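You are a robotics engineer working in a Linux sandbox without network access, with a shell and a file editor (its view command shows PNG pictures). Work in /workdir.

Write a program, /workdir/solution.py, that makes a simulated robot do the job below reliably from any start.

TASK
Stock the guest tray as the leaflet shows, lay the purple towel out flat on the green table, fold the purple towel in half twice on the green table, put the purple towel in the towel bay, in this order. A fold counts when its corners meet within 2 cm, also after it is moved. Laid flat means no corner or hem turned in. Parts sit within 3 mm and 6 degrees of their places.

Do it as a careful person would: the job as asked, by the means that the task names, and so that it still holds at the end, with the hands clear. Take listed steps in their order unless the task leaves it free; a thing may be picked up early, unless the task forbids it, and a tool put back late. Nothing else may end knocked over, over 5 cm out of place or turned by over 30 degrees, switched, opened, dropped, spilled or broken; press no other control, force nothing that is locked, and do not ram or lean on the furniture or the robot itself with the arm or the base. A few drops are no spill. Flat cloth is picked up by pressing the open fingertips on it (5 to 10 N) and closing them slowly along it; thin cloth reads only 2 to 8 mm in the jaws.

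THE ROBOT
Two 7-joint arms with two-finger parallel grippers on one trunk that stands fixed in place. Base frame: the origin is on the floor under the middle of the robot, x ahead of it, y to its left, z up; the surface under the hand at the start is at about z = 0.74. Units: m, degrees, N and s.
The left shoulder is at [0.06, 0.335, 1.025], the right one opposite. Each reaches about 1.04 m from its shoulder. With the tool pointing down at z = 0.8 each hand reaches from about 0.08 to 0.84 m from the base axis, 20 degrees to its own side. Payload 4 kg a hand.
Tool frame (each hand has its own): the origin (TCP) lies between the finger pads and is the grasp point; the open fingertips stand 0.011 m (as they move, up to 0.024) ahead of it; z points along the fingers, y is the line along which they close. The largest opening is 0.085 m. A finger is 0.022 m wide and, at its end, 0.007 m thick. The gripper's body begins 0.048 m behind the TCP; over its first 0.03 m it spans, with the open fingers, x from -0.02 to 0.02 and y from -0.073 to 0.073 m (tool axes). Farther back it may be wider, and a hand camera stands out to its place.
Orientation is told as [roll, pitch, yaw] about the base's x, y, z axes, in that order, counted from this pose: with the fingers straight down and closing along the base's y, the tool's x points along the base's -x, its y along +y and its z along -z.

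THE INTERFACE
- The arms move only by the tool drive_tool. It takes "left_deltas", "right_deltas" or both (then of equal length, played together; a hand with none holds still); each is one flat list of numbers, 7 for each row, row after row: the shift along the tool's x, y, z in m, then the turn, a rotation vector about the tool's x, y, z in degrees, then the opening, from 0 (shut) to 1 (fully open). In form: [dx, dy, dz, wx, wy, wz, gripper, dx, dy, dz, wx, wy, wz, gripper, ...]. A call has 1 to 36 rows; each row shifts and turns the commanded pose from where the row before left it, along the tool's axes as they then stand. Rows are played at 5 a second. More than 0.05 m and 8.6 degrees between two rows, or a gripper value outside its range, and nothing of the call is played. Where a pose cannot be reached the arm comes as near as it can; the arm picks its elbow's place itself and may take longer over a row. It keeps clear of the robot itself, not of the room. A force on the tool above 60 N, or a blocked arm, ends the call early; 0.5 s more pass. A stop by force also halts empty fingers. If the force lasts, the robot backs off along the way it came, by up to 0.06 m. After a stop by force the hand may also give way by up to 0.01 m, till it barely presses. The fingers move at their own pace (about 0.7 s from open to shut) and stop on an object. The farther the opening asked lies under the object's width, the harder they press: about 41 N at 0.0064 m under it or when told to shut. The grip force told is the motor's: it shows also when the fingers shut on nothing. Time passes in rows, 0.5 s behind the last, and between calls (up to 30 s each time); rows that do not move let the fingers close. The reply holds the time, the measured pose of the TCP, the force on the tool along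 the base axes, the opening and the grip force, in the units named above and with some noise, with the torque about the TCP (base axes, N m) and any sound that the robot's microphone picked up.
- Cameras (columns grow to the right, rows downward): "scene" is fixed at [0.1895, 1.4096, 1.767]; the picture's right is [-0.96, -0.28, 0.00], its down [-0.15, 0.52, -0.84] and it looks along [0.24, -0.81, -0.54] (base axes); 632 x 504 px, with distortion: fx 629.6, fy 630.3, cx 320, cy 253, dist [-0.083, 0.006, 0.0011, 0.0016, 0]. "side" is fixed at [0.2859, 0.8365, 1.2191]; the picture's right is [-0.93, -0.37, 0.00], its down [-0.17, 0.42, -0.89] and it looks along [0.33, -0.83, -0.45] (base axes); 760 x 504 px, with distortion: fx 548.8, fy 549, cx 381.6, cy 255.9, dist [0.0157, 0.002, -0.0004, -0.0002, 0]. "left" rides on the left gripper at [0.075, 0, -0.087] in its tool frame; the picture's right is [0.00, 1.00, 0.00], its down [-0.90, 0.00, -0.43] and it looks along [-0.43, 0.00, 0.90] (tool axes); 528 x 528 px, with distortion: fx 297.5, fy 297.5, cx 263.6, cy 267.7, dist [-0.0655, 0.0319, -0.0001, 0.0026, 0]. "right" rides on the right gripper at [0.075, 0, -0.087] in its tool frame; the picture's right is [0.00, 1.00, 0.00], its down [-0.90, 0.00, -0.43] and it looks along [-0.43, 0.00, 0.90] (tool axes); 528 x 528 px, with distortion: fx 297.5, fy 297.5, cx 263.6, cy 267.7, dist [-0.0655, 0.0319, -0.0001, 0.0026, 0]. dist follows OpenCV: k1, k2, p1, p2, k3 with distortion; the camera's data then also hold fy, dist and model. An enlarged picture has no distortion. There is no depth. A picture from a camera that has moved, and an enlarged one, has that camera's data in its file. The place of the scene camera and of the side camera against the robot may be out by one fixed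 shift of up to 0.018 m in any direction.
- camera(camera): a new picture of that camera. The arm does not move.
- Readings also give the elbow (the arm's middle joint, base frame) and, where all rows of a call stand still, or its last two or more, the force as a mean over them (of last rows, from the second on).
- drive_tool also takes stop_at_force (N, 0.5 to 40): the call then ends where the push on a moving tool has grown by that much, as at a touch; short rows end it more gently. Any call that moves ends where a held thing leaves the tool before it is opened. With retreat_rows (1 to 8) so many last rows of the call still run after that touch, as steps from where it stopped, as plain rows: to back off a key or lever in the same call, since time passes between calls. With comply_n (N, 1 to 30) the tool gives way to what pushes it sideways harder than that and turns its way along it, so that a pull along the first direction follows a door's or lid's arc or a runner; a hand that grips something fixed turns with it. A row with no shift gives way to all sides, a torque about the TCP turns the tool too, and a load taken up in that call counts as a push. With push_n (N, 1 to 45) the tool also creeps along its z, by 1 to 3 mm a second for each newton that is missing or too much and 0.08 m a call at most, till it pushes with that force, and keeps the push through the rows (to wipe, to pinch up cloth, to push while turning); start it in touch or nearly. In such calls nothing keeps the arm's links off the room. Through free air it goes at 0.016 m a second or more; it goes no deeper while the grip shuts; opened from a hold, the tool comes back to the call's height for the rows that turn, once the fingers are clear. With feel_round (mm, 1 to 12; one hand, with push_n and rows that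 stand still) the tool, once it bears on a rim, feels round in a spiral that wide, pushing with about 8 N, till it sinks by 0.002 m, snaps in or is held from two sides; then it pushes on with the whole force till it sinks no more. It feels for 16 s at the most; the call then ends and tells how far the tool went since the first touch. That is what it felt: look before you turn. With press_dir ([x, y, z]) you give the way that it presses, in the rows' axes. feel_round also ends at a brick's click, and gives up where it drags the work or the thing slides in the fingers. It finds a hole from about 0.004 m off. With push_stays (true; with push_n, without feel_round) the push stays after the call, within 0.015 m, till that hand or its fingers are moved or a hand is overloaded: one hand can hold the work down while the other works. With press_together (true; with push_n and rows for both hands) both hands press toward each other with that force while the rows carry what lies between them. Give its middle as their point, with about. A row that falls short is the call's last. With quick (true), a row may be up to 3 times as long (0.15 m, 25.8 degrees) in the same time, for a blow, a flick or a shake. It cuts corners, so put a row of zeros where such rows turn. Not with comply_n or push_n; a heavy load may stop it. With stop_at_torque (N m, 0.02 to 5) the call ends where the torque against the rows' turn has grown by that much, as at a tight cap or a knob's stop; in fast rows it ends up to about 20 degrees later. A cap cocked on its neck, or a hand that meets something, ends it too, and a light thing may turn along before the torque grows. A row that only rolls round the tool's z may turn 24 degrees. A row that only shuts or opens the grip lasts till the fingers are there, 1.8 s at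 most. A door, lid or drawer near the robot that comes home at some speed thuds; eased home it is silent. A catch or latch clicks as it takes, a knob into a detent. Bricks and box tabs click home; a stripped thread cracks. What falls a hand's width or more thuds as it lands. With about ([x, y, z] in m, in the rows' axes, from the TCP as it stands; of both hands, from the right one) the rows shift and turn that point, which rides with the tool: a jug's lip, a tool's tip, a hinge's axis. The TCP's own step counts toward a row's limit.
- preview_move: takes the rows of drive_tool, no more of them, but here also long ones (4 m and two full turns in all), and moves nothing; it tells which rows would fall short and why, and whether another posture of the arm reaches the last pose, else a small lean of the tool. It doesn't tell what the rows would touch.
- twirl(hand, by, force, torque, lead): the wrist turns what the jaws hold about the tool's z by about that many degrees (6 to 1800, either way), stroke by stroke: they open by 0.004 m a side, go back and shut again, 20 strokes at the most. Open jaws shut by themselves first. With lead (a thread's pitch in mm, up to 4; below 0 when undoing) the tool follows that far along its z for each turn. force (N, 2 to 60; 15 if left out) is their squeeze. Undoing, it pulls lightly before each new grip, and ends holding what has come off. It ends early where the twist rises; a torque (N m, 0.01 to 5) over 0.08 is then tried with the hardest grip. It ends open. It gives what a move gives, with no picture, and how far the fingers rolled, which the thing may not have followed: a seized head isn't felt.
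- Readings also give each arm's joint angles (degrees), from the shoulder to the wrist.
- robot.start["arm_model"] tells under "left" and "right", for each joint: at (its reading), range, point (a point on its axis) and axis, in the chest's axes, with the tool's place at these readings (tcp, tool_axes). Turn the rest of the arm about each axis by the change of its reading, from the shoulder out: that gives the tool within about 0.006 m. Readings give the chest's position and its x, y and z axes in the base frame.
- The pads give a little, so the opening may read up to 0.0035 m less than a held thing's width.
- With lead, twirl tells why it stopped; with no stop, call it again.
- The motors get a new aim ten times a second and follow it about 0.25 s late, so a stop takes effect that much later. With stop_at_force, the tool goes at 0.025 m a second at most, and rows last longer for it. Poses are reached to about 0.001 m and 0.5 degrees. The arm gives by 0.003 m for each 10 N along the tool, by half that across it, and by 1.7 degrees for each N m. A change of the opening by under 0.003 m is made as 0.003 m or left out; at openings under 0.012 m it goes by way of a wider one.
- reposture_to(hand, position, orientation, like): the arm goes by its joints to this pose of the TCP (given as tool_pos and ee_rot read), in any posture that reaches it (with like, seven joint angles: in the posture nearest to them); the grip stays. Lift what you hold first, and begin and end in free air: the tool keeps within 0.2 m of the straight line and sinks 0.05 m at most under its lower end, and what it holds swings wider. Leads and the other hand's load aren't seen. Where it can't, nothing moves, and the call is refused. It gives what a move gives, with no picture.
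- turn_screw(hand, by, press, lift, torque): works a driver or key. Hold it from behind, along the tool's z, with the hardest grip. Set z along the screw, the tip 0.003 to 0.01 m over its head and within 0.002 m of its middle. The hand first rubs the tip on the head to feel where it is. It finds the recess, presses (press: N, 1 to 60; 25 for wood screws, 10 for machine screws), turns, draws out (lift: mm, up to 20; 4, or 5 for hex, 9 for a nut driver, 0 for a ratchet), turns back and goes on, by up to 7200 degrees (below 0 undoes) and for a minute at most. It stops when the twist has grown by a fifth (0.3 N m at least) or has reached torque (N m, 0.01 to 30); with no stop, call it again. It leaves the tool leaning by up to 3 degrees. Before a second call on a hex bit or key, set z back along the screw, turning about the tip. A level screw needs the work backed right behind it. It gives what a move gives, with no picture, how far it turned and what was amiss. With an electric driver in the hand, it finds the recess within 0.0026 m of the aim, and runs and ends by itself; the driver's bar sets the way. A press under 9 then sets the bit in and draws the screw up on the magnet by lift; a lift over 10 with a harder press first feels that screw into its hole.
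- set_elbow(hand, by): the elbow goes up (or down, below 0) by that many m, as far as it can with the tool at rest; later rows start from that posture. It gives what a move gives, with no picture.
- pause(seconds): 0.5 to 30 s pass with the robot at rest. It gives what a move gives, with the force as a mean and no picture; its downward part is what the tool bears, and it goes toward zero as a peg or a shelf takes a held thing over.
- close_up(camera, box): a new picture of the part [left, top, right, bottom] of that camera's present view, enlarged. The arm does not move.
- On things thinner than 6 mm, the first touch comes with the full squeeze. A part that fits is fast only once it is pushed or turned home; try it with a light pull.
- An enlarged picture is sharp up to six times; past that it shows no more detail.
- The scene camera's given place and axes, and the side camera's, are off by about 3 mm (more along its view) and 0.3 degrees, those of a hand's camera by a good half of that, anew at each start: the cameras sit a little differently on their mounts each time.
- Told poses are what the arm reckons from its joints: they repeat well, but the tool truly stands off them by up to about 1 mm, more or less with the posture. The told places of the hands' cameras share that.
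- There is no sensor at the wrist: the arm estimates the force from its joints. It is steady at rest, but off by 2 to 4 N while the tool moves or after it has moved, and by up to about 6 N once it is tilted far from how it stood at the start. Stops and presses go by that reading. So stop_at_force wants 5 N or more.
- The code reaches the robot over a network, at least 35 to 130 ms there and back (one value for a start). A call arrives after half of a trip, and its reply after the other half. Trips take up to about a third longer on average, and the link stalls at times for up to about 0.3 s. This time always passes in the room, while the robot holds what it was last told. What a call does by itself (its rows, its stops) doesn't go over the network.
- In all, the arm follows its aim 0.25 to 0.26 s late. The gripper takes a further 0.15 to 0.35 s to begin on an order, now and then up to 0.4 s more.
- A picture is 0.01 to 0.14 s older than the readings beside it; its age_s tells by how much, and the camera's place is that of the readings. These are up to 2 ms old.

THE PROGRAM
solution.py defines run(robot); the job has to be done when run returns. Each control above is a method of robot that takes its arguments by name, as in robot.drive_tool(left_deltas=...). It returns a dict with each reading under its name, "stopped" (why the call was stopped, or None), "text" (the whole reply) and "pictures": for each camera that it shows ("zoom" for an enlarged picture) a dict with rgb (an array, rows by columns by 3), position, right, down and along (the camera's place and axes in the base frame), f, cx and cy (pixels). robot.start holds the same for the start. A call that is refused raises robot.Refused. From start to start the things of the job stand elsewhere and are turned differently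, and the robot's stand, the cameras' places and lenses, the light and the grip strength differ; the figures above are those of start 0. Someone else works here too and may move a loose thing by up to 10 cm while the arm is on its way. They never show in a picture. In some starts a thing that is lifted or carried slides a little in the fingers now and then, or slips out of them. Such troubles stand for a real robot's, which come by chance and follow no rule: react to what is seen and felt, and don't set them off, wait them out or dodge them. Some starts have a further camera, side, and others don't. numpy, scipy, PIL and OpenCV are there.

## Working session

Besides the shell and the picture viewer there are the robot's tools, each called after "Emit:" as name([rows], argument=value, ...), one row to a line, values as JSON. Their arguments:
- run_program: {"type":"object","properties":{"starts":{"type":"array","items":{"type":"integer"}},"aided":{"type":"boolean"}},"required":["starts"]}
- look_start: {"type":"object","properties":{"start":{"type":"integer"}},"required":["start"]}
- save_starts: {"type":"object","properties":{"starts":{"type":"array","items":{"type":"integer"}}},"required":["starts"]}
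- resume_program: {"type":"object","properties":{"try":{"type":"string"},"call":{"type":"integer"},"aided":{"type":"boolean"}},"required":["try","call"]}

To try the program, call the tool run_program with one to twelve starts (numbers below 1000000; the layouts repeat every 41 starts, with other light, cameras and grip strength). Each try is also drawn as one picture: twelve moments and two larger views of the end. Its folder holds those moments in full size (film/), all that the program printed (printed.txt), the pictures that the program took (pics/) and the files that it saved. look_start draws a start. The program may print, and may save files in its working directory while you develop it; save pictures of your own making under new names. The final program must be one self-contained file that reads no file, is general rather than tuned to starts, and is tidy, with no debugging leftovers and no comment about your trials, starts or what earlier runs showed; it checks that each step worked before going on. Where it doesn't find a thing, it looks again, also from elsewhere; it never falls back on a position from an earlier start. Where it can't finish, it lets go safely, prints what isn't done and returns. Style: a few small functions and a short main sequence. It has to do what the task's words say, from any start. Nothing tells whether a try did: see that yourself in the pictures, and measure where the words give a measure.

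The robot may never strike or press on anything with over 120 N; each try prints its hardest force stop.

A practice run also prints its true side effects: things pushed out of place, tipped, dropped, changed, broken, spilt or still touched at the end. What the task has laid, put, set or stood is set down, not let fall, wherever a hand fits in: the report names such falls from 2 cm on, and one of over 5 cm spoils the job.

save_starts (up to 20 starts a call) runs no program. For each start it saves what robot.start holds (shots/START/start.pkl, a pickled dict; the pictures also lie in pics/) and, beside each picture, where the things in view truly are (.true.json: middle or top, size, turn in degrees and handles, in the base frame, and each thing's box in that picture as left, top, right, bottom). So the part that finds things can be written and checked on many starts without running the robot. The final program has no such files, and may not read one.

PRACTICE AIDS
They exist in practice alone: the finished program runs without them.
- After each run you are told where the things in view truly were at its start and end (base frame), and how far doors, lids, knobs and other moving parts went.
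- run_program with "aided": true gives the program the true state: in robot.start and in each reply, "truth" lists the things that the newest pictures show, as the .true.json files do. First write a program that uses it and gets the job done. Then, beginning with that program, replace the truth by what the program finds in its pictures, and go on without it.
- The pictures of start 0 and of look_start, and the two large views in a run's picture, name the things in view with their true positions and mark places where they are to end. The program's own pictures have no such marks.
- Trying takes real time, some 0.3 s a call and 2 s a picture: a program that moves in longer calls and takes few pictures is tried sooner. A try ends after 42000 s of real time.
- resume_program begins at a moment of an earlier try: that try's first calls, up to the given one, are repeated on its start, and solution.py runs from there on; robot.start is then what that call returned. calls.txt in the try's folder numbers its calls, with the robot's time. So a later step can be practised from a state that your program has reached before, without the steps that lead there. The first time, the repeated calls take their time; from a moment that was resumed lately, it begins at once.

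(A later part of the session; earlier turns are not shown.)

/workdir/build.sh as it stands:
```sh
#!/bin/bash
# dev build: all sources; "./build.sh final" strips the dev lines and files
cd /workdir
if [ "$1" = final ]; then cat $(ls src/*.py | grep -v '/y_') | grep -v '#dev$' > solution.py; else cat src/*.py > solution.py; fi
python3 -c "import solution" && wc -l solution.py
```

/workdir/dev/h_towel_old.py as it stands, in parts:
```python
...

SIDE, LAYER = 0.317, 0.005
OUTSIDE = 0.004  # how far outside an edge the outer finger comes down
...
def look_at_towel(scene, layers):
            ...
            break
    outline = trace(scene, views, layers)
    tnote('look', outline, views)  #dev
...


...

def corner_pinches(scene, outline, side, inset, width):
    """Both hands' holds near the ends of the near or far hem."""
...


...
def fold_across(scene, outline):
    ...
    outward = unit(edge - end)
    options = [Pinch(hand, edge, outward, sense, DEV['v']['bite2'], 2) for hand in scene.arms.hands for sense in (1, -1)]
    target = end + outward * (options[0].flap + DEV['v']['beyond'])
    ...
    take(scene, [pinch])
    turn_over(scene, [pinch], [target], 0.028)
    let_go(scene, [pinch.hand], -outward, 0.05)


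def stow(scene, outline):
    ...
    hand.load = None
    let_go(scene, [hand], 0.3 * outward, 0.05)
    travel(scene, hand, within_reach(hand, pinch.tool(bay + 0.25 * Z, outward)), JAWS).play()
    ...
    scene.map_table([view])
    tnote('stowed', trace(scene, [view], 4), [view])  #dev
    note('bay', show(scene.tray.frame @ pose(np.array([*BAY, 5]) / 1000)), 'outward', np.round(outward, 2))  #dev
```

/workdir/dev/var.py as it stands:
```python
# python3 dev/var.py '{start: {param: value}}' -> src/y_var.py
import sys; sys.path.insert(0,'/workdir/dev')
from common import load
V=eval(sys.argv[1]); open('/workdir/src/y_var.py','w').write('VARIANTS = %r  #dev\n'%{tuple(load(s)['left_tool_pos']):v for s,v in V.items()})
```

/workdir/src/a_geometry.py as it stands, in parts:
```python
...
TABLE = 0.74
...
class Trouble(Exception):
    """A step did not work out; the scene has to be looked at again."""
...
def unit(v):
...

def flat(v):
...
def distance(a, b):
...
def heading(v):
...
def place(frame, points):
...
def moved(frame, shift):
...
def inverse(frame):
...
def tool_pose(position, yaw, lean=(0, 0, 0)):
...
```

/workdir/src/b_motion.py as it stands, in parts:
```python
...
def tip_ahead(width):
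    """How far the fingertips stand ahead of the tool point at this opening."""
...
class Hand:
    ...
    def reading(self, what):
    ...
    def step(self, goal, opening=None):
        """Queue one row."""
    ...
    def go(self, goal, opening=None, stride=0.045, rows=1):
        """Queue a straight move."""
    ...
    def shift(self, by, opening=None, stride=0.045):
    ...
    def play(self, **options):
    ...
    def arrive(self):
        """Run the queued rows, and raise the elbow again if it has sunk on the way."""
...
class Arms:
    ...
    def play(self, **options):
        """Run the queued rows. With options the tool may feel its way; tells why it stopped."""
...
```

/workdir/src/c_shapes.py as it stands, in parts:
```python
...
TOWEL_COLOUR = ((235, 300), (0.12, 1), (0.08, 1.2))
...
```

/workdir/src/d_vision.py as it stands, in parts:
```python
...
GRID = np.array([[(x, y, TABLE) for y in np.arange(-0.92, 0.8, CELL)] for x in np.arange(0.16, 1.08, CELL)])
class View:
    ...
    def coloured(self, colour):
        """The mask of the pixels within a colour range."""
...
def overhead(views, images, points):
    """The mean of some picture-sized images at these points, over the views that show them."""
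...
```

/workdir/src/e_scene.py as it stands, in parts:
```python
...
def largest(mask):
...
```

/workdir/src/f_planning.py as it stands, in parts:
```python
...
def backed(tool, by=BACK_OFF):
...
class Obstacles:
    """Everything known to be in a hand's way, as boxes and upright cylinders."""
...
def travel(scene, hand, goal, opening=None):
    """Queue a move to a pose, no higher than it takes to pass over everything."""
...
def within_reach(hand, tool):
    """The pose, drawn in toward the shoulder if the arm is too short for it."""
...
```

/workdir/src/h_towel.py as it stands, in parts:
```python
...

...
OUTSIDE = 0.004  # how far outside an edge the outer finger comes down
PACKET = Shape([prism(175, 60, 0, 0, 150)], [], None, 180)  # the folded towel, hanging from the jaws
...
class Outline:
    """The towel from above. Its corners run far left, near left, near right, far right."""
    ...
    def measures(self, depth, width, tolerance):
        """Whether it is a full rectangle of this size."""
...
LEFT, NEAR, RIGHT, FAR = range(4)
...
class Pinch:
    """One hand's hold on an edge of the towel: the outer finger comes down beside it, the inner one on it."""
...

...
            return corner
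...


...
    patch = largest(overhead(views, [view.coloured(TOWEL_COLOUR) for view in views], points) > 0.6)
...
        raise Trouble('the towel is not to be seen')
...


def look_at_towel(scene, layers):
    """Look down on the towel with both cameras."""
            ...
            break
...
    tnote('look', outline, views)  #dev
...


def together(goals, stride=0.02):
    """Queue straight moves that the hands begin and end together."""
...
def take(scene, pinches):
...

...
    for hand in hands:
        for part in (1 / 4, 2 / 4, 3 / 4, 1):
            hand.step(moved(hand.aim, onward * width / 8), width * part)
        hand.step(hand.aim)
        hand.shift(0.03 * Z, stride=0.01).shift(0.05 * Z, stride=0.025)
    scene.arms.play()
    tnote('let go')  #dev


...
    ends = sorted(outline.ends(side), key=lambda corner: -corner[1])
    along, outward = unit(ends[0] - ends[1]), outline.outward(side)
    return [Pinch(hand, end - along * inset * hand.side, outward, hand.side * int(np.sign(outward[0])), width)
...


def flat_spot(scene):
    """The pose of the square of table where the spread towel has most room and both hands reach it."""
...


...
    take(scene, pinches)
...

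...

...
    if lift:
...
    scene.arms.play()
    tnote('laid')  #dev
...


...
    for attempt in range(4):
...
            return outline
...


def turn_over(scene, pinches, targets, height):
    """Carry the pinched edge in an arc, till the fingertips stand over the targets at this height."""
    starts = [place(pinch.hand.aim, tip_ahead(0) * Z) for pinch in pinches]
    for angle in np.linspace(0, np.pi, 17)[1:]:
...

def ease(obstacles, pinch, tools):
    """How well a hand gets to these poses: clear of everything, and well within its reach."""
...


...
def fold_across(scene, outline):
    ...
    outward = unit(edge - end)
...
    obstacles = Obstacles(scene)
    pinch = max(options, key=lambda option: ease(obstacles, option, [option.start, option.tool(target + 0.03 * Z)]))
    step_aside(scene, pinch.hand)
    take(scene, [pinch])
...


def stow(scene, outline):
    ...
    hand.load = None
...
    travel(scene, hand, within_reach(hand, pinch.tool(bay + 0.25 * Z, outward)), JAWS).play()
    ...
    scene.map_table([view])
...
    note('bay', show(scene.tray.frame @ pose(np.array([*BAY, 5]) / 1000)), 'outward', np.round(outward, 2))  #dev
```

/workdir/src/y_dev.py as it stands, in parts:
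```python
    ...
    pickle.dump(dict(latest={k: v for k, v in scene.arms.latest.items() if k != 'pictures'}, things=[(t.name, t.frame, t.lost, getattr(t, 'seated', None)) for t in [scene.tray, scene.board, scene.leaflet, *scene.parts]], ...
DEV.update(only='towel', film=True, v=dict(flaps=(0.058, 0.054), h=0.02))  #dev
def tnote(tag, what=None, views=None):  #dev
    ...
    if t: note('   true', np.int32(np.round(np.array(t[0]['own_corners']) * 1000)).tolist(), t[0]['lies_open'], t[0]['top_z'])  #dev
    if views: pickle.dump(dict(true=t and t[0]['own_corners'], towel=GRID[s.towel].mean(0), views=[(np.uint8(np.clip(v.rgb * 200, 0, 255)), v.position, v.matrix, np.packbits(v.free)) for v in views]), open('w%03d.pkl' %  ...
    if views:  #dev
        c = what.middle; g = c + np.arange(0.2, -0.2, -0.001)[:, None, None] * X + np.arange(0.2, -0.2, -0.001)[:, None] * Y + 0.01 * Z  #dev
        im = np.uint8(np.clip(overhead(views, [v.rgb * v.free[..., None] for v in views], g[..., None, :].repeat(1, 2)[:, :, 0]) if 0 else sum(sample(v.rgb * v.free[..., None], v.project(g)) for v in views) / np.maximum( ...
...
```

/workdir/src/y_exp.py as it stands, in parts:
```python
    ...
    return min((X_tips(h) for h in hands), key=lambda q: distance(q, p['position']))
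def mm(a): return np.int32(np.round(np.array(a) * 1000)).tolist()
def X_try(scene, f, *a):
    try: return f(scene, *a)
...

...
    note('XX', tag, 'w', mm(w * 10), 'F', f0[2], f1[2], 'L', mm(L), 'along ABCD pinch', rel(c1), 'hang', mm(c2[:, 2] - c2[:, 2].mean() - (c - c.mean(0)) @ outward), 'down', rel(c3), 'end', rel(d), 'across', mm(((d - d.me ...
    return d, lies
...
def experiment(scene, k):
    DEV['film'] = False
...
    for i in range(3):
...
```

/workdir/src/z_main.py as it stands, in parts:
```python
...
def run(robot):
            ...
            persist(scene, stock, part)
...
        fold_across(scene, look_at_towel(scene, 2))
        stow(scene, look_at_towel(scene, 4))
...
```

```bash
cd /workdir
cp src/h_towel.py dev/h_towel_old.py; python3 - <<'E'
s=open('/workdir/src/h_towel.py').read()
# ---- trace with refined corners
a=s.index('def trace('); b=s.index('def look_at_towel')
s=s[:a]+'''def sharpened(corner, neighbours, rim):
    """Where the two edges meet that run from a rounded corner toward its neighbours."""
    normals, offsets = [], []
    for neighbour in neighbours:
        along = unit(neighbour - corner)
        ahead, aside = (rim - corner) @ along, (rim - corner) @ (-along[1], along[0])
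        near = rim[(0.008 < ahead) & (ahead < 0.045) & (abs(aside) < 0.007)]
        if len(near) < 10:
            return corner
        normals.append(np.linalg.svd(near - near.mean(0))[2][1])
        offsets.append(normals[-1] @ near.mean(0))
    meeting = np.linalg.lstsq(normals, offsets, rcond=None)[0]
    return meeting if distance(meeting, corner) < 0.008 else corner


def trace(scene, views, height):
    """The outline, in these views, of the towel with its edges at this height."""
    steps = np.arange(-0.3, 0.3, 0.001)
    points = GRID[scene.towel].mean(0) + steps[:, None, None] * X + steps[:, None] * Y + height * Z
    patch = largest(overhead(views, [view.coloured(TOWEL_COLOUR) for view in views], points) > 0.6)
    if patch.sum() < 5000:
        raise Trouble('the towel is not to be seen')
    patch = ndimage.binary_fill_holes(patch)
    rim = points[ndimage.binary_dilation(patch) & ~patch][:, :2]
    hull = cv2.approxPolyDP(cv2.convexHull(np.float32(rim)), 0.001, True)[:, 0]
    rough = np.array(max(itertools.combinations(hull, 4), key=lambda four: cv2.contourArea(np.array(four))), float)
    rough = np.roll(rough, -rough.sum(1).argmax(), axis=0)
    corners = [sharpened(rough[i], rough[[i - 1, i - 3]], rim) for i in range(4)]
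    return Outline(np.insert(corners, 2, TABLE, axis=1), patch.sum() * 1e-6)


'''+s[b:]
s=s.replace("outline = trace(scene, views, layers)","outline = trace(scene, views, LAYER * layers)").replace("SIDE, LAYER = 0.317, 0.005","SIDE, LAYER = 0.317, 0.006").replace("trace(scene, [view], 4)","trace(scene, [view], 0.025)")
# ---- let_go
a=s.index('def let_go('); b=s.index('def corner_pinches')
s=s[:a]+'''def let_go(scene, hands, width, onward=0 * X):
    """Open the jaws and rise. With a direction, only the leading finger moves, so that the flap can fall that way."""
    for hand in hands:
        for part in (1 / 4, 2 / 4, 3 / 4, 1):
            hand.step(moved(hand.aim, onward * width / 8), width * part)
        hand.step(hand.aim)
        hand.shift(0.03 * Z, stride=0.01).shift(0.05 * Z, stride=0.025)
    scene.arms.play()
    tnote('let go')  #dev


'''+s[b:]
a=s.index('def corner_pinches'); b=s.index('def flat_spot')
s=s[:a]+'''def hem_pinches(scene, outline, side, insets, width):
    """Both hands' holds on the near or far hem, so far from its left and right end."""
    ends = sorted(outline.ends(side), key=lambda corner: -corner[1])
    along, outward = unit(ends[0] - ends[1]), outline.outward(side)
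    return [Pinch(hand, end - along * inset * hand.side, outward, hand.side * int(np.sign(outward[0])), width)
            for hand, end, inset in zip(scene.arms.hands, ends, insets)]


'''+s[b:]
a=s.index('def lay_flat'); b=s.index('def ease')
s=s[:a]+'''def draw_out(scene, outline, lift):
    """Take the near hem with both hands and draw the towel out over the table, if need be after lifting it clear."""
    spot, insets = flat_spot(scene), (0.02, 0.02) if lift else (0.06, 0.016)
    pinches = hem_pinches(scene, outline, NEAR, insets, BITE if lift else 0.047)
    take(scene, pinches)
    span = min(distance(pinches[0].edge, pinches[1].edge) + 0.01, SIDE - sum(insets) - 0.004)
    hanging = SIDE - BITE

    def carry(back, height, stride):
        tips = [(SIDE / 2 - back, (insets[1] - insets[0] + span * hand.side) / 2, height) for hand in scene.arms.hands]
        together({pinch.hand: within_reach(pinch.hand, pinch.tool(place(spot, tip), -spot[:3, 0], 90 * max(height - 0.03, 0)))
                  for pinch, tip in zip(pinches, tips)}, stride)

    together({pinch.hand: moved(pinch.hand.aim, 0.02 * Z) for pinch in pinches}, 0.01)
    if lift:
        carry(SIDE / 2 - place(inverse(spot), outline.middle)[0], hanging + 0.03, 0.025)
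        carry(-0.015, hanging + 0.03, 0.025)
        carry(-0.015, hanging + 0.01, 0.025)
        carry(hanging - 0.025, 0.03, 0.02)
    carry(hanging, 0.03, 0.012)
    carry(hanging, 0.015, 0.012)
    scene.arms.play()
    tnote('laid')  #dev
    let_go(scene, scene.arms.hands, 0.05)


def lay_flat(scene):
    """Draw the towel out till it lies flat, and tell its outline."""
    for attempt in range(4):
        outline = look_at_towel(scene, 1)
        if outline.measures(SIDE, SIDE, 0.018):
            return outline
        draw_out(scene, outline, lift=attempt > 0)
    raise Trouble('the towel does not lie flat')


def turn_over(scene, pinches, targets, height):
    """Carry the pinched edge in an arc, till the fingertips stand over the targets at this height."""
    starts = [place(pinch.hand.aim, tip_ahead(0) * Z) for pinch in pinches]
    for angle in np.linspace(0, np.pi, 17)[1:]:
        rise = Z * (0.09 * np.sin(angle) + height * angle / np.pi)
        together({pinch.hand: pinch.tool(start + (target - start) * (1 - np.cos(angle)) / 2 + rise)
                  for pinch, start, target in zip(pinches, starts, targets)}, 0.04)
    scene.arms.play()
    tnote('turned')  #dev


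def fold_toward(scene, outline):
    """The first fold: both hands lay the far hem on the near one.

    The upper layer goes a little to the right, since it gains on the lower one in the second fold.
    """
    pinches = hem_pinches(scene, outline, FAR, (0.016, 0.016), BITE)
    take(scene, pinches)
    onward = outline.outward(NEAR)
    right = np.cross(Z, onward)
    targets = [corner - onward * flap + right * (0.016 * hand.side + SKEW)
               for hand, corner, flap in zip(scene.arms.hands, outline.ends(NEAR), DEV['v']['flaps'])]
    turn_over(scene, pinches, targets, DEV['v']['h'])
    let_go(scene, scene.arms.hands, 0.07, onward)


'''+s[b:]
a=s.index('    options = [Pinch(hand, edge, outward, sense, DEV'); b=s.index('    obstacles = Obstacles(scene)\n    pinch = max')
s=s[:a]+'''    options = [Pinch(hand, edge, outward, sense, BITE, 2) for hand in scene.arms.hands for sense in (1, -1)]
    target = end + outward * 0.048
'''+s[b:]
s=s.replace("turn_over(scene, [pinch], [target], 0.028)\n    let_go(scene, [pinch.hand], -outward, 0.05)","turn_over(scene, [pinch], [target], 0.032)\n    let_go(scene, [pinch.hand], 0.07, -outward)")
s=s.replace("let_go(scene, [hand], 0.3 * outward, 0.05)","let_go(scene, [hand], 0.05)")
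s=s.replace("OUTSIDE = 0.004","BITE = 0.05  # how far the jaws are open when they come down on an edge\nSKEW = 0.007\nOUTSIDE = 0.004")
open('/workdir/src/h_towel.py','w').write(s)

s=open('/workdir/src/z_main.py').read()
s=s.replace("        lay_flat(scene, look_at_towel(scene, 1))\n        fold_toward(scene, look_at_towel(scene, 1))\n","        fold_toward(scene, lay_flat(scene))\n")
open('/workdir/src/z_main.py','w').write(s)
s=open('/workdir/src/y_dev.py').read()
s=s.replace("v=dict(skew=0.0, beyond=0.011, angle=0, bite=0.042, bite2=0.05)","v=dict(flaps=(0.058, 0.054), h=0.02)")
s=s.replace("    if views:  #dev\n","    if views: pickle.dump(dict(true=t and t[0]['own_corners'], towel=GRID[s.towel].mean(0), views=[(np.uint8(np.clip(v.rgb * 200, 0, 255)), v.position, v.matrix, np.packbits(v.free)) for v in views]), open('w%03d.pkl' % DEV['n'], 'wb'))  #dev\n    if views:  #dev\n")
open('/workdir/src/y_dev.py','w').write(s)

s=open('/workdir/src/y_exp.py').read()
a=s.index('def X_release'); b=s.index('def mm(a)'); c=s.index('def X_lay'); d=s.index('def X_try'); e=s.index('X_L = ')
s=s[:a]+s[b:c]+s[d:e]+'''
def X_carry(scene, v, tag):
    hand = scene.arms.right; o = look_at_towel(scene, 4); c = X_true(scene)[0]; step_aside(scene, hand)
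    edge, outward = np.mean(o.ends(LEFT), axis=0), o.outward(LEFT); ax = np.array([outward, np.cross(outward, Z), Z]).T
    edge = edge + ax[:, 1] * v.get('aside', 0)
    p = Pinch(hand, edge, outward, v.get('sense', 1), v['bite'], 4); t = np.radians(v['tilt']); w0 = v['bite']
    def at(outer, w): return backed(tool_pose(outer + (-outward * np.cos(t) + Z * np.sin(t)) * w / 2, heading(outward) + 90 * p.sense, np.cross(Z, outward) * v['tilt']), tip_ahead(w))
    first = edge + outward * 0.006 + Z * (0.002 + 0.007 * np.sin(t))
    travel(scene, hand, moved(at(first, w0), 0.06 * Z), w0).arrive(); hand.go(at(first, w0), stride=0.015); hand.play()
    f0 = hand.reading('force')
    for part in np.arange(1, 9) / 8:
        w = w0 + (0.014 - w0) * part; hand.step(at(first - outward * (w0 - w) * np.cos(t) + Z * v['rise'] * part, w), w)
    hand.step(hand.aim, 0); hand.step(hand.aim, 0); hand.play(); hand.step(hand.aim); hand.play(); w = hand.reading('width'); f1 = hand.reading('force')
    if v['pic']: X_pic(scene, tag + 'a', X_tips(hand), 0.08)
    c1 = X_true(scene)[0]; s = X_tips(hand); L = abs((c1.mean(0) - s) @ outward)
    tool = lambda ahead, z, tilt=v['tilt']: p.tool(flat(s) + outward * ahead + (TABLE + z) * Z, tilt=tilt)
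    for ahead, z in ((-0.005, 0.04), (-0.35 * L, 0.8 * L), (-0.7 * L, L + 0.04), (-L, L + 0.04)): hand.go(tool(ahead, z), stride=0.018)
    hand.play(); c2 = X_true(scene)[0]
    if v['pic']: X_pic(scene, tag + 'b', X_tips(hand) - 0.05 * Z, 0.08)
    hand.go(tool(-L - 0.005, L + 0.02), stride=0.015).go(tool(-0.03, v['h'] + 0.025), stride=0.015).go(tool(0, v['h']), stride=0.012).play(); c3 = X_true(scene)[0]
    if v['pic']: X_pic(scene, tag + 'c', X_tips(hand), 0.08)
    for part in (0.5, 0.75, 1): hand.step(moved(hand.aim, outward * v['keep'] * 0.06 / 6), 0.06 * part)
    hand.step(hand.aim); hand.go(backed(hand.aim, 0.04), stride=0.012).shift(0.05 * Z).play(); d, lies, top = X_true(scene)
    if v['pic']: X_pic(scene, tag + 'd', s, 0.08)
    rel = lambda q: mm(((q - q.mean(0)) - (c - c.mean(0))) @ ax[:, 0])
    note('XX', tag, 'w', mm(w * 10), 'F', f0[2], f1[2], 'L', mm(L), 'along ABCD pinch', rel(c1), 'hang', mm(c2[:, 2] - c2[:, 2].mean() - (c - c.mean(0)) @ outward), 'down', rel(c3), 'end', rel(d), 'across', mm(((d - d.mean(0)) - (c - c.mean(0))) @ ax[:, 1]), 'mean', mm((d - c).mean(0) @ ax)[:2], 'z', mm(d[:, 2] - TABLE), top)
    return d, lies
X_V = [dict(tilt=13, bite=0.06, rise=0.006, h=0.02, keep=0), dict(tilt=20, bite=0.048, rise=0.003, h=0.02, keep=0), dict(tilt=35, bite=0.07, rise=0.002, h=0.02, keep=0),
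       dict(tilt=35, bite=0.055, rise=0, h=0.02, keep=0), dict(tilt=10, bite=0.078, rise=0.006, h=0.02, keep=1), dict(tilt=45, bite=0.07, rise=0, h=0.025, keep=0)]
def X_spread(scene, tag):
    c = X_true(scene)[0]; right = unit(flat(c[2] - DEV['B'])); ax = np.array([np.cross(right, Z), right]).T
    note('XX', tag, 'onward,right from C: A B D', mm((c[[0, 1, 3]] - [c[1] if tag == 'fold1' else c[2], c[2], c[2]]) @ ax), 'z', mm(c[:, 2] - TABLE))
def experiment(scene, k):
    DEV['film'] = False
    o = lay_flat(scene); DEV['B'] = o.corners[1]
    fold_toward(scene, o); X_spread(scene, 'fold1')
    fold_across(scene, look_at_towel(scene, 2)); X_spread(scene, 'fold2')
    for i in range(3):
        X_try(scene, X_carry, {**X_V[(k + 2 * i + i // 2) % 6], 'pic': i == 0}, 'V%d' % ((k + 2 * i + i // 2) % 6))
'''
open('/workdir/src/y_exp.py','w').write(s)
E
python3 - <<'E'
exec(open('/workdir/src/a_geometry.py').read())
onward=np.array([-1.,0,0]); print(np.cross(Z,onward), np.cross(np.array([0,-1.,0]),Z))
E
python3 dev/var.py "{s: dict(exp=k) for k, s in enumerate([4,5,8,20,10,13])}" && ./build.sh; sed -n '/^def overhead/,/^def /p;/^class View/,/^def /p' src/d_vision.py
```

```text
[ 0. -1.  0.] [-1.  0.  0.]
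1686 solution.py
class View:
    """An undistorted picture from a hand camera, with a mask of where the gripper is not."""

    def __init__(self, picture, tool, width, mount, balance=1):
        lens = np.array([[picture['f'], 0, picture['cx']], [0, picture.get('fy', picture['f']), picture['cy']], [0, 0, 1]])
        self.rgb = cv2.undistort(np.float32(picture['rgb'][..., :3] / 255 * balance), lens, np.array(picture.get('dist', [0.0] * 5)))
        self.position = place(tool, mount)
        self.matrix = lens @ np.array([picture['right'], picture['down'], picture['along']])
        self.free = np.ones(self.rgb.shape[:2], np.uint8)
        for block in hand_blocks(width)[:10]:
            corners = np.array(list(itertools.product(*block.T)))
            self.fill(self.free, place(tool, corners), 0)
        self.free = cv2.erode(self.free, np.ones((5, 5), np.uint8), borderValue=0)

    def depth(self, points):
        return (points - self.position) @ self.matrix[2]

    def project(self, points):
        scaled = (points - self.position) @ self.matrix.T
        return scaled[..., :2] / np.maximum(scaled[..., 2:], 0.004)

    def pixels_per_metre(self, point):
        return np.linalg.norm(np.cross(self.matrix[0], self.matrix[2])) / max(self.depth(point), 0.05)

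    def on_level(self, pixels, height):
        """Where the rays through these pixels meet a level plane."""
        rays = np.insert(np.asarray(pixels, float), 2, 1, axis=-1) @ np.linalg.inv(self.matrix).T
        return self.position + rays * (height - self.position[2]) / np.minimum(rays[..., 2:], -1e-3)

    def fill(self, image, points, value):
        cv2.fillConvexPoly(image, cv2.convexHull(np.int32(np.round(self.project(points)))), value)

    def sees(self, points):
        return sample(self.free, self.project(points), cv2.INTER_NEAREST) > 0

    def without(self, things):
        """The same view with the outlines of these things masked out."""
        view = copy.copy(self)
        view.free = self.free.copy()
        for thing in things:
            for solid in thing.shape.solids:
                grown = solid + 0.002 * unit(solid - solid.mean(0))
                self.fill(view.free, place(thing.frame, grown), 0)
        view.edges = self.edges * view.free
        return view

    def table_colour(self):
        pixels = np.argwhere(self.free[::6, ::6])[:, ::-1] * 6
        x, y, _ = self.on_level(pixels, TABLE).T
        colours = self.rgb[pixels[:, 1], pixels[:, 0]][(x > 0.3) & (x < 0.85) & (abs(y) < 0.65)]
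        greenness = np.log(colours[:, 1] / (np.maximum(colours[:, 0], colours[:, 2]) + 0.02) + 0.02)
        return np.median(colours[greenness > np.percentile(greenness, 65)], axis=0)

    def coloured(self, colour):
        """The mask of the pixels within a colour range."""
        (low, high), saturation, value = colour
        hue, s, v = np.moveaxis(self.hsv, -1, 0)
        return np.float32(((hue - low) % 360 <= high - low) & (s >= saturation[0]) & (s <= saturation[1])
                          & (v >= value[0]) & (v <= value[1])) * self.free

    @cached_property
    def hsv(self):
        return cv2.cvtColor(cv2.GaussianBlur(self.rgb, (0, 0), 1.0), cv2.COLOR_RGB2HSV)

    @cached_property
    def tones(self):
        """Brightness and two colour differences; the colours weigh more, as shadows lack them."""
        mix = np.float32([[0.33, 0.34, 0.33], [1.5, -1.5, 0], [0.75, 0.75, -1.5]])
        return cv2.GaussianBlur(np.sqrt(self.rgb + 0.02) @ mix.T, (0, 0), 0.7)

    @cached_property
    def edges(self):
        """How much each pixel looks like an edge, for eight directions of its normal."""
        across, down = (cv2.Sobel(self.tones, cv2.CV_32F, *order, scale=1 / 8) for order in ((1, 0), (0, 1)))
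        total = (across ** 2 + down ** 2).sum(-1)
        maps = []
        for angle in np.float32(np.arange(8) * np.pi / 8):
            power = ((across * np.cos(angle) + down * np.sin(angle)) ** 2).sum(-1)
            maps.append(cv2.GaussianBlur((power / (total + FAINT_EDGE ** 2)) ** 2, (0, 0), 0.8) * self.free)
        return np.array(maps)


def sample(image, pixels, method=cv2.INTER_LINEAR):
def overhead(views, images, points):
    """The mean of some picture-sized images at these points, over the views that show them."""
    total = sum(sample(image, view.project(points)) for view, image in zip(views, images))
    return total / np.maximum(sum(view.sees(points) * 1.0 for view in views), 1)


def candidates(shape, views, height, zone):
```

```bash
cd /workdir && ls && wc -l src/*.py && cat src/h_towel.py
```

```text
build.sh
dev
pics
runs
shots
solution.py
src
start0
view
   93 src/a_geometry.py
  150 src/b_motion.py
  100 src/c_shapes.py
  278 src/d_vision.py
  179 src/e_scene.py
  197 src/f_planning.py
  211 src/g_parts.py
  308 src/h_towel.py
   51 src/y_dev.py
   62 src/y_exp.py
    1 src/y_var.py
   56 src/z_main.py
 1686 total

# ---------------------------------------------------------------- the towel

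SIDE, LAYER = 0.317, 0.006
BITE = 0.05  # how far the jaws are open when they come down on an edge
SKEW = 0.007
OUTSIDE = 0.004  # how far outside an edge the outer finger comes down
PACKET = Shape([prism(175, 60, 0, 0, 150)], [], None, 180)  # the folded towel, hanging from the jaws


@dataclass
class Outline:
    """The towel from above. Its corners run far left, near left, near right, far right."""
    corners: np.ndarray
    area: float

    @property
    def middle(self):
        return self.corners.mean(0)

    @property
    def lengths(self):
        return np.linalg.norm(self.corners - np.roll(self.corners, -1, axis=0), axis=1)

    def ends(self, side):
        return self.corners[side % 4], self.corners[(side + 1) % 4]

    def outward(self, side):
        first, last = self.ends(side)
        return np.cross(unit(last - first), Z)

    def measures(self, depth, width, tolerance):
        """Whether it is a full rectangle of this size."""
        diagonals = np.linalg.norm(self.corners[:2] - self.corners[2:], axis=1)
        return (abs(self.lengths - (depth, width, depth, width)).max() < tolerance and np.ptp(diagonals) < 2 * tolerance
                and abs(self.area - depth * width) < tolerance * (depth + width))


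LEFT, NEAR, RIGHT, FAR = range(4)


@dataclass
class Pinch:
    """One hand's hold on an edge of the towel: the outer finger comes down beside it, the inner one on it."""
    hand: Hand
    edge: np.ndarray
    outward: np.ndarray
    sense: int  # on which side the hand's camera is
    width: float
    layers: int = 1

    def tool(self, tips, outward=None, tilt=0):
        """The pose with the shut fingertips at this point."""
        outward = self.outward if outward is None else outward
        return backed(tool_pose(tips, heading(outward) + 90 * self.sense, np.cross(Z, outward) * tilt), tip_ahead(0))

    @property
    def flap(self):
        """How much of the towel comes to stand in the jaws."""
        return self.width - OUTSIDE

    @property
    def start(self):
        tilt = np.degrees(0.0035 * self.layers / self.width) if self.layers > 1 else 0
        return self.tool(self.edge + self.outward * (OUTSIDE - self.width / 2) + Z * 0.003 * self.layers, tilt=tilt)


def sharpened(corner, neighbours, rim):
    """Where the two edges meet that run from a rounded corner toward its neighbours."""
    normals, offsets = [], []
    for neighbour in neighbours:
        along = unit(neighbour - corner)
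        ahead, aside = (rim - corner) @ along, (rim - corner) @ (-along[1], along[0])
        near = rim[(0.008 < ahead) & (ahead < 0.045) & (abs(aside) < 0.007)]
        if len(near) < 10:
            return corner
        normals.append(np.linalg.svd(near - near.mean(0))[2][1])
        offsets.append(normals[-1] @ near.mean(0))
    meeting = np.linalg.lstsq(normals, offsets, rcond=None)[0]
    return meeting if distance(meeting, corner) < 0.008 else corner


def trace(scene, views, height):
    """The outline, in these views, of the towel with its edges at this height."""
    steps = np.arange(-0.3, 0.3, 0.001)
    points = GRID[scene.towel].mean(0) + steps[:, None, None] * X + steps[:, None] * Y + height * Z
    patch = largest(overhead(views, [view.coloured(TOWEL_COLOUR) for view in views], points) > 0.6)
    if patch.sum() < 5000:
        raise Trouble('the towel is not to be seen')
    patch = ndimage.binary_fill_holes(patch)
    rim = points[ndimage.binary_dilation(patch) & ~patch][:, :2]
    hull = cv2.approxPolyDP(cv2.convexHull(np.float32(rim)), 0.001, True)[:, 0]
    rough = np.array(max(itertools.combinations(hull, 4), key=lambda four: cv2.contourArea(np.array(four))), float)
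    rough = np.roll(rough, -rough.sum(1).argmax(), axis=0)
    corners = [sharpened(rough[i], rough[[i - 1, i - 3]], rim) for i in range(4)]
    return Outline(np.insert(corners, 2, TABLE, axis=1), patch.sum() * 1e-6)


def look_at_towel(scene, layers):
    """Look down on the towel with both cameras."""
    for _ in range(2):
        if not scene.towel.any():
            raise Trouble('the towel is not to be seen')
        middle = GRID[scene.towel].mean(0)
        for hand in scene.arms.hands:
            over = tool_pose(flat(middle) + (0, 0.145 * hand.side, 1.06), 90 * hand.side)
            travel(scene, hand, within_reach(hand, over), JAWS)
        scene.arms.play()
        views = [scene.look(hand) for hand in scene.arms.hands]
        scene.map_table(views)
        if scene.towel.any() and distance(GRID[scene.towel].mean(0), middle) < 0.06:
            break
    outline = trace(scene, views, LAYER * layers)
    tnote('look', outline, views)  #dev
    return outline


def together(goals, stride=0.02):
    """Queue straight moves that the hands begin and end together."""
    rows = max(len(hand.path(hand.aim, hand.yaw, goal, stride)[0]) for hand, goal in goals.items())
    for hand, goal in goals.items():
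        hand.go(goal, rows=rows)


def take(scene, pinches):
    """Press the open fingertips down, and draw the outer finger in while the inner one holds still."""
    for pinch in pinches:
        travel(scene, pinch.hand, backed(pinch.start, 0.06), pinch.width)
    scene.arms.play()
    for pinch in pinches:
        pinch.hand.arrive()
    together({pinch.hand: moved(pinch.start, 0.003 * Z) for pinch in pinches})
    scene.arms.play()
    for pinch in pinches:
        across = pinch.start[:3, 1] * np.sign(pinch.start[:3, 1] @ pinch.outward)
        for part in np.clip(np.arange(-1, 11) / 8, 0, 1):
            pinch.hand.step(moved(pinch.hand.aim, -across * (pinch.hand.opening - pinch.width * (1 - part)) / 2), pinch.width * (1 - part))
    scene.arms.play(push_n=7)
    tnote('pinched', [(p.hand.name, p.hand.reading('width'), p.hand.reading('force'), np.round(p.hand.aim[:3, 3], 4), round((p.edge - place(p.hand.aim, 0.024 * Z)) @ p.outward, 4), p.hand.reading('joint angles')) for p in pinches])  #dev
    if any(pinch.hand.reading('width') < 0.0012 + 0.0012 * pinch.layers for pinch in pinches):
        raise Trouble('the fingers missed the towel')


def let_go(scene, hands, width, onward=0 * X):
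    """Open the jaws and rise. With a direction, only the leading finger moves, so that the flap can fall that way."""
    for hand in hands:
        for part in (1 / 4, 2 / 4, 3 / 4, 1):
            hand.step(moved(hand.aim, onward * width / 8), width * part)
        hand.step(hand.aim)
        hand.shift(0.03 * Z, stride=0.01).shift(0.05 * Z, stride=0.025)
    scene.arms.play()
    tnote('let go')  #dev


def hem_pinches(scene, outline, side, insets, width):
    """Both hands' holds on the near or far hem, so far from its left and right end."""
    ends = sorted(outline.ends(side), key=lambda corner: -corner[1])
    along, outward = unit(ends[0] - ends[1]), outline.outward(side)
    return [Pinch(hand, end - along * inset * hand.side, outward, hand.side * int(np.sign(outward[0])), width)
            for hand, end, inset in zip(scene.arms.hands, ends, insets)]


def flat_spot(scene):
    """The pose of the square of table where the spread towel has most room and both hands reach it."""
    free = scene.table > 0
    for thing in (scene.tray, scene.board, scene.leaflet):
        free = free & ~np.asarray(thing.covers(GRID))
    room = np.minimum(ndimage.distance_transform_edt(free) * CELL, 0.035)
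    room += 0.1 * np.minimum(ndimage.distance_transform_edt(~scene.tray.covers(GRID)) * CELL, 0.1)
    middles, best = GRID[::2, ::2].reshape(-1, 3), (-np.inf, None)
    square = np.array([turn(Z, yaw) @ (0.5, at, 0) for yaw in range(0, 360, 90) for at in np.arange(-0.5, 0.5, 0.1)]) * SIDE
    for yaw in range(-20, 21, 5):
        cells = (middles[:, None] + square @ turn(Z, yaw).T - GRID[0, 0])[..., 1::-1] / CELL
        worth = sample(np.float32(room), cells).min(1) - 1e-4 * abs(yaw) - 0.02 * middles[:, 0]
        for hand in scene.arms.hands:
            far, near = (np.linalg.norm(flat(middles + turn(Z, yaw) @ (ahead, 0.13 * hand.side, 0) - hand.shoulder), axis=1)
                         for ahead in (0.14, -0.12))
            worth -= np.maximum(far - 0.7, 0) + np.maximum(0.29 - near, 0)
        best = max(best, (worth.max(), pose(middles[worth.argmax()], turn(Z, yaw))), key=lambda entry: entry[0])
    note('flat spot', round(best[0], 4), show(best[1]))  #dev
    return best[1]


def draw_out(scene, outline, lift):
    """Take the near hem with both hands and draw the towel out over the table, if need be after lifting it clear."""
    spot, insets = flat_spot(scene), (0.02, 0.02) if lift else (0.06, 0.016)
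    pinches = hem_pinches(scene, outline, NEAR, insets, BITE if lift else 0.047)
    take(scene, pinches)
    span = min(distance(pinches[0].edge, pinches[1].edge) + 0.01, SIDE - sum(insets) - 0.004)
    hanging = SIDE - BITE

    def carry(back, height, stride):
        tips = [(SIDE / 2 - back, (insets[1] - insets[0] + span * hand.side) / 2, height) for hand in scene.arms.hands]
        together({pinch.hand: within_reach(pinch.hand, pinch.tool(place(spot, tip), -spot[:3, 0], 90 * max(height - 0.03, 0)))
                  for pinch, tip in zip(pinches, tips)}, stride)

    together({pinch.hand: moved(pinch.hand.aim, 0.02 * Z) for pinch in pinches}, 0.01)
    if lift:
        carry(SIDE / 2 - place(inverse(spot), outline.middle)[0], hanging + 0.03, 0.025)
        carry(-0.015, hanging + 0.03, 0.025)
        carry(-0.015, hanging + 0.01, 0.025)
        carry(hanging - 0.025, 0.03, 0.02)
    carry(hanging, 0.03, 0.012)
    carry(hanging, 0.015, 0.012)
    scene.arms.play()
    tnote('laid')  #dev
    let_go(scene, scene.arms.hands, 0.05)


def lay_flat(scene):
    """Draw the towel out till it lies flat, and tell its outline."""
    for attempt in range(4):
        outline = look_at_towel(scene, 1)
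        if outline.measures(SIDE, SIDE, 0.018):
            return outline
        draw_out(scene, outline, lift=attempt > 0)
    raise Trouble('the towel does not lie flat')


def turn_over(scene, pinches, targets, height):
    """Carry the pinched edge in an arc, till the fingertips stand over the targets at this height."""
    starts = [place(pinch.hand.aim, tip_ahead(0) * Z) for pinch in pinches]
    for angle in np.linspace(0, np.pi, 17)[1:]:
        rise = Z * (0.09 * np.sin(angle) + height * angle / np.pi)
        together({pinch.hand: pinch.tool(start + (target - start) * (1 - np.cos(angle)) / 2 + rise)
                  for pinch, start, target in zip(pinches, starts, targets)}, 0.04)
    scene.arms.play()
    tnote('turned')  #dev


def fold_toward(scene, outline):
    """The first fold: both hands lay the far hem on the near one.

    The upper layer goes a little to the right, since it gains on the lower one in the second fold.
    """
    pinches = hem_pinches(scene, outline, FAR, (0.016, 0.016), BITE)
    take(scene, pinches)
    onward = outline.outward(NEAR)
    right = np.cross(Z, onward)
    targets = [corner - onward * flap + right * (0.016 * hand.side + SKEW)
               for hand, corner, flap in zip(scene.arms.hands, outline.ends(NEAR), DEV['v']['flaps'])]
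    turn_over(scene, pinches, targets, DEV['v']['h'])
    let_go(scene, scene.arms.hands, 0.07, onward)


def ease(obstacles, pinch, tools):
    """How well a hand gets to these poses: clear of everything, and well within its reach."""
    if not all(pinch.hand.reaches(tool) for tool in tools):
        return -np.inf
    points = hand_points(round(1000 * pinch.width))
    gap = min(min(obstacles.gaps(place(tool, points))[1:], default=1) for tool in tools)
    _, spans, _, _, windings = zip(*map(pinch.hand.posture, tools))
    return min(gap, 0.02) - 0.1 * max(max(spans) - 0.66, 0) - 1e-4 * max(np.abs(windings).max() - 120, 0)


def step_aside(scene, hand):
    park(scene, next(other for other in scene.arms.hands if other is not hand))


def fold_across(scene, outline):
    """The second fold: one hand lays the left end on the right one."""
    edge, end = (np.mean(outline.ends(side), axis=0) for side in (LEFT, RIGHT))
    outward = unit(edge - end)
    options = [Pinch(hand, edge, outward, sense, BITE, 2) for hand in scene.arms.hands for sense in (1, -1)]
    target = end + outward * 0.048
    obstacles = Obstacles(scene)
    pinch = max(options, key=lambda option: ease(obstacles, option, [option.start, option.tool(target + 0.03 * Z)]))
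    step_aside(scene, pinch.hand)
    take(scene, [pinch])
    turn_over(scene, [pinch], [target], 0.032)
    let_go(scene, [pinch.hand], 0.07, -outward)


def stow(scene, outline):
    """Take the folded towel by its spine, and lay it into the bay with the hems trailing."""
    bay = place(scene.tray.frame, np.array([*BAY, 5]) / 1000)
    hand, obstacles = scene.arms.right, Obstacles(scene)
    options = []
    for sense, quarter in itertools.product((1, -1), range(4)):
        pinch = Pinch(hand, np.mean(outline.ends(LEFT), axis=0), outline.outward(LEFT), sense, 0.06, 4)
        outward, hanging = scene.tray.frame[:3, :3] @ turn(Z, 90 * quarter) @ X, 0.165 - pinch.flap
        tips = [bay + outward * (hanging * np.sin(angle) - 0.08 + 0.015 * np.cos(angle)) + Z * (0.028 + (hanging - 0.01) * np.cos(angle))
                for angle in np.radians(np.arange(0, 91, 10))]
        way = [pinch.tool(point, outward) for point in tips]
        turning = abs(hand.unwound(way[0]) - hand.unwound(pinch.start))
        options.append((ease(obstacles, pinch, [pinch.start, *way[::3]]) - 2e-5 * turning, pinch, outward, way))
    note('stow options', [round(o[0], 4) for o in options])  #dev
    _, pinch, outward, way = max(options, key=lambda option: option[0])
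    step_aside(scene, hand)
    take(scene, [pinch])
    hand.go(pinch.tool(outline.middle + 0.03 * pinch.outward + 0.08 * Z), stride=0.02)
    hand.go(pinch.tool(outline.middle + 0.15 * Z), stride=0.02).play()
    tnote('lifted')  #dev
    hand.load, hand.held = Thing('towel', PACKET), np.eye(4)
    towel, scene.towel = scene.towel, np.zeros_like(scene.towel)
    travel(scene, hand, way[0]).play()
    tnote('over')  #dev
    for tool in way[1:]:
        hand.go(tool, stride=0.02)
    hand.play()
    tnote('in')  #dev
    hand.load = None
    let_go(scene, [hand], 0.05)
    travel(scene, hand, within_reach(hand, pinch.tool(bay + 0.25 * Z, outward)), JAWS).play()
    view = scene.look(hand)
    scene.map_table([view])
    tnote('stowed', trace(scene, [view], 0.025), [view])  #dev
    note('bay', show(scene.tray.frame @ pose(np.array([*BAY, 5]) / 1000)), 'outward', np.round(outward, 2))  #dev
```

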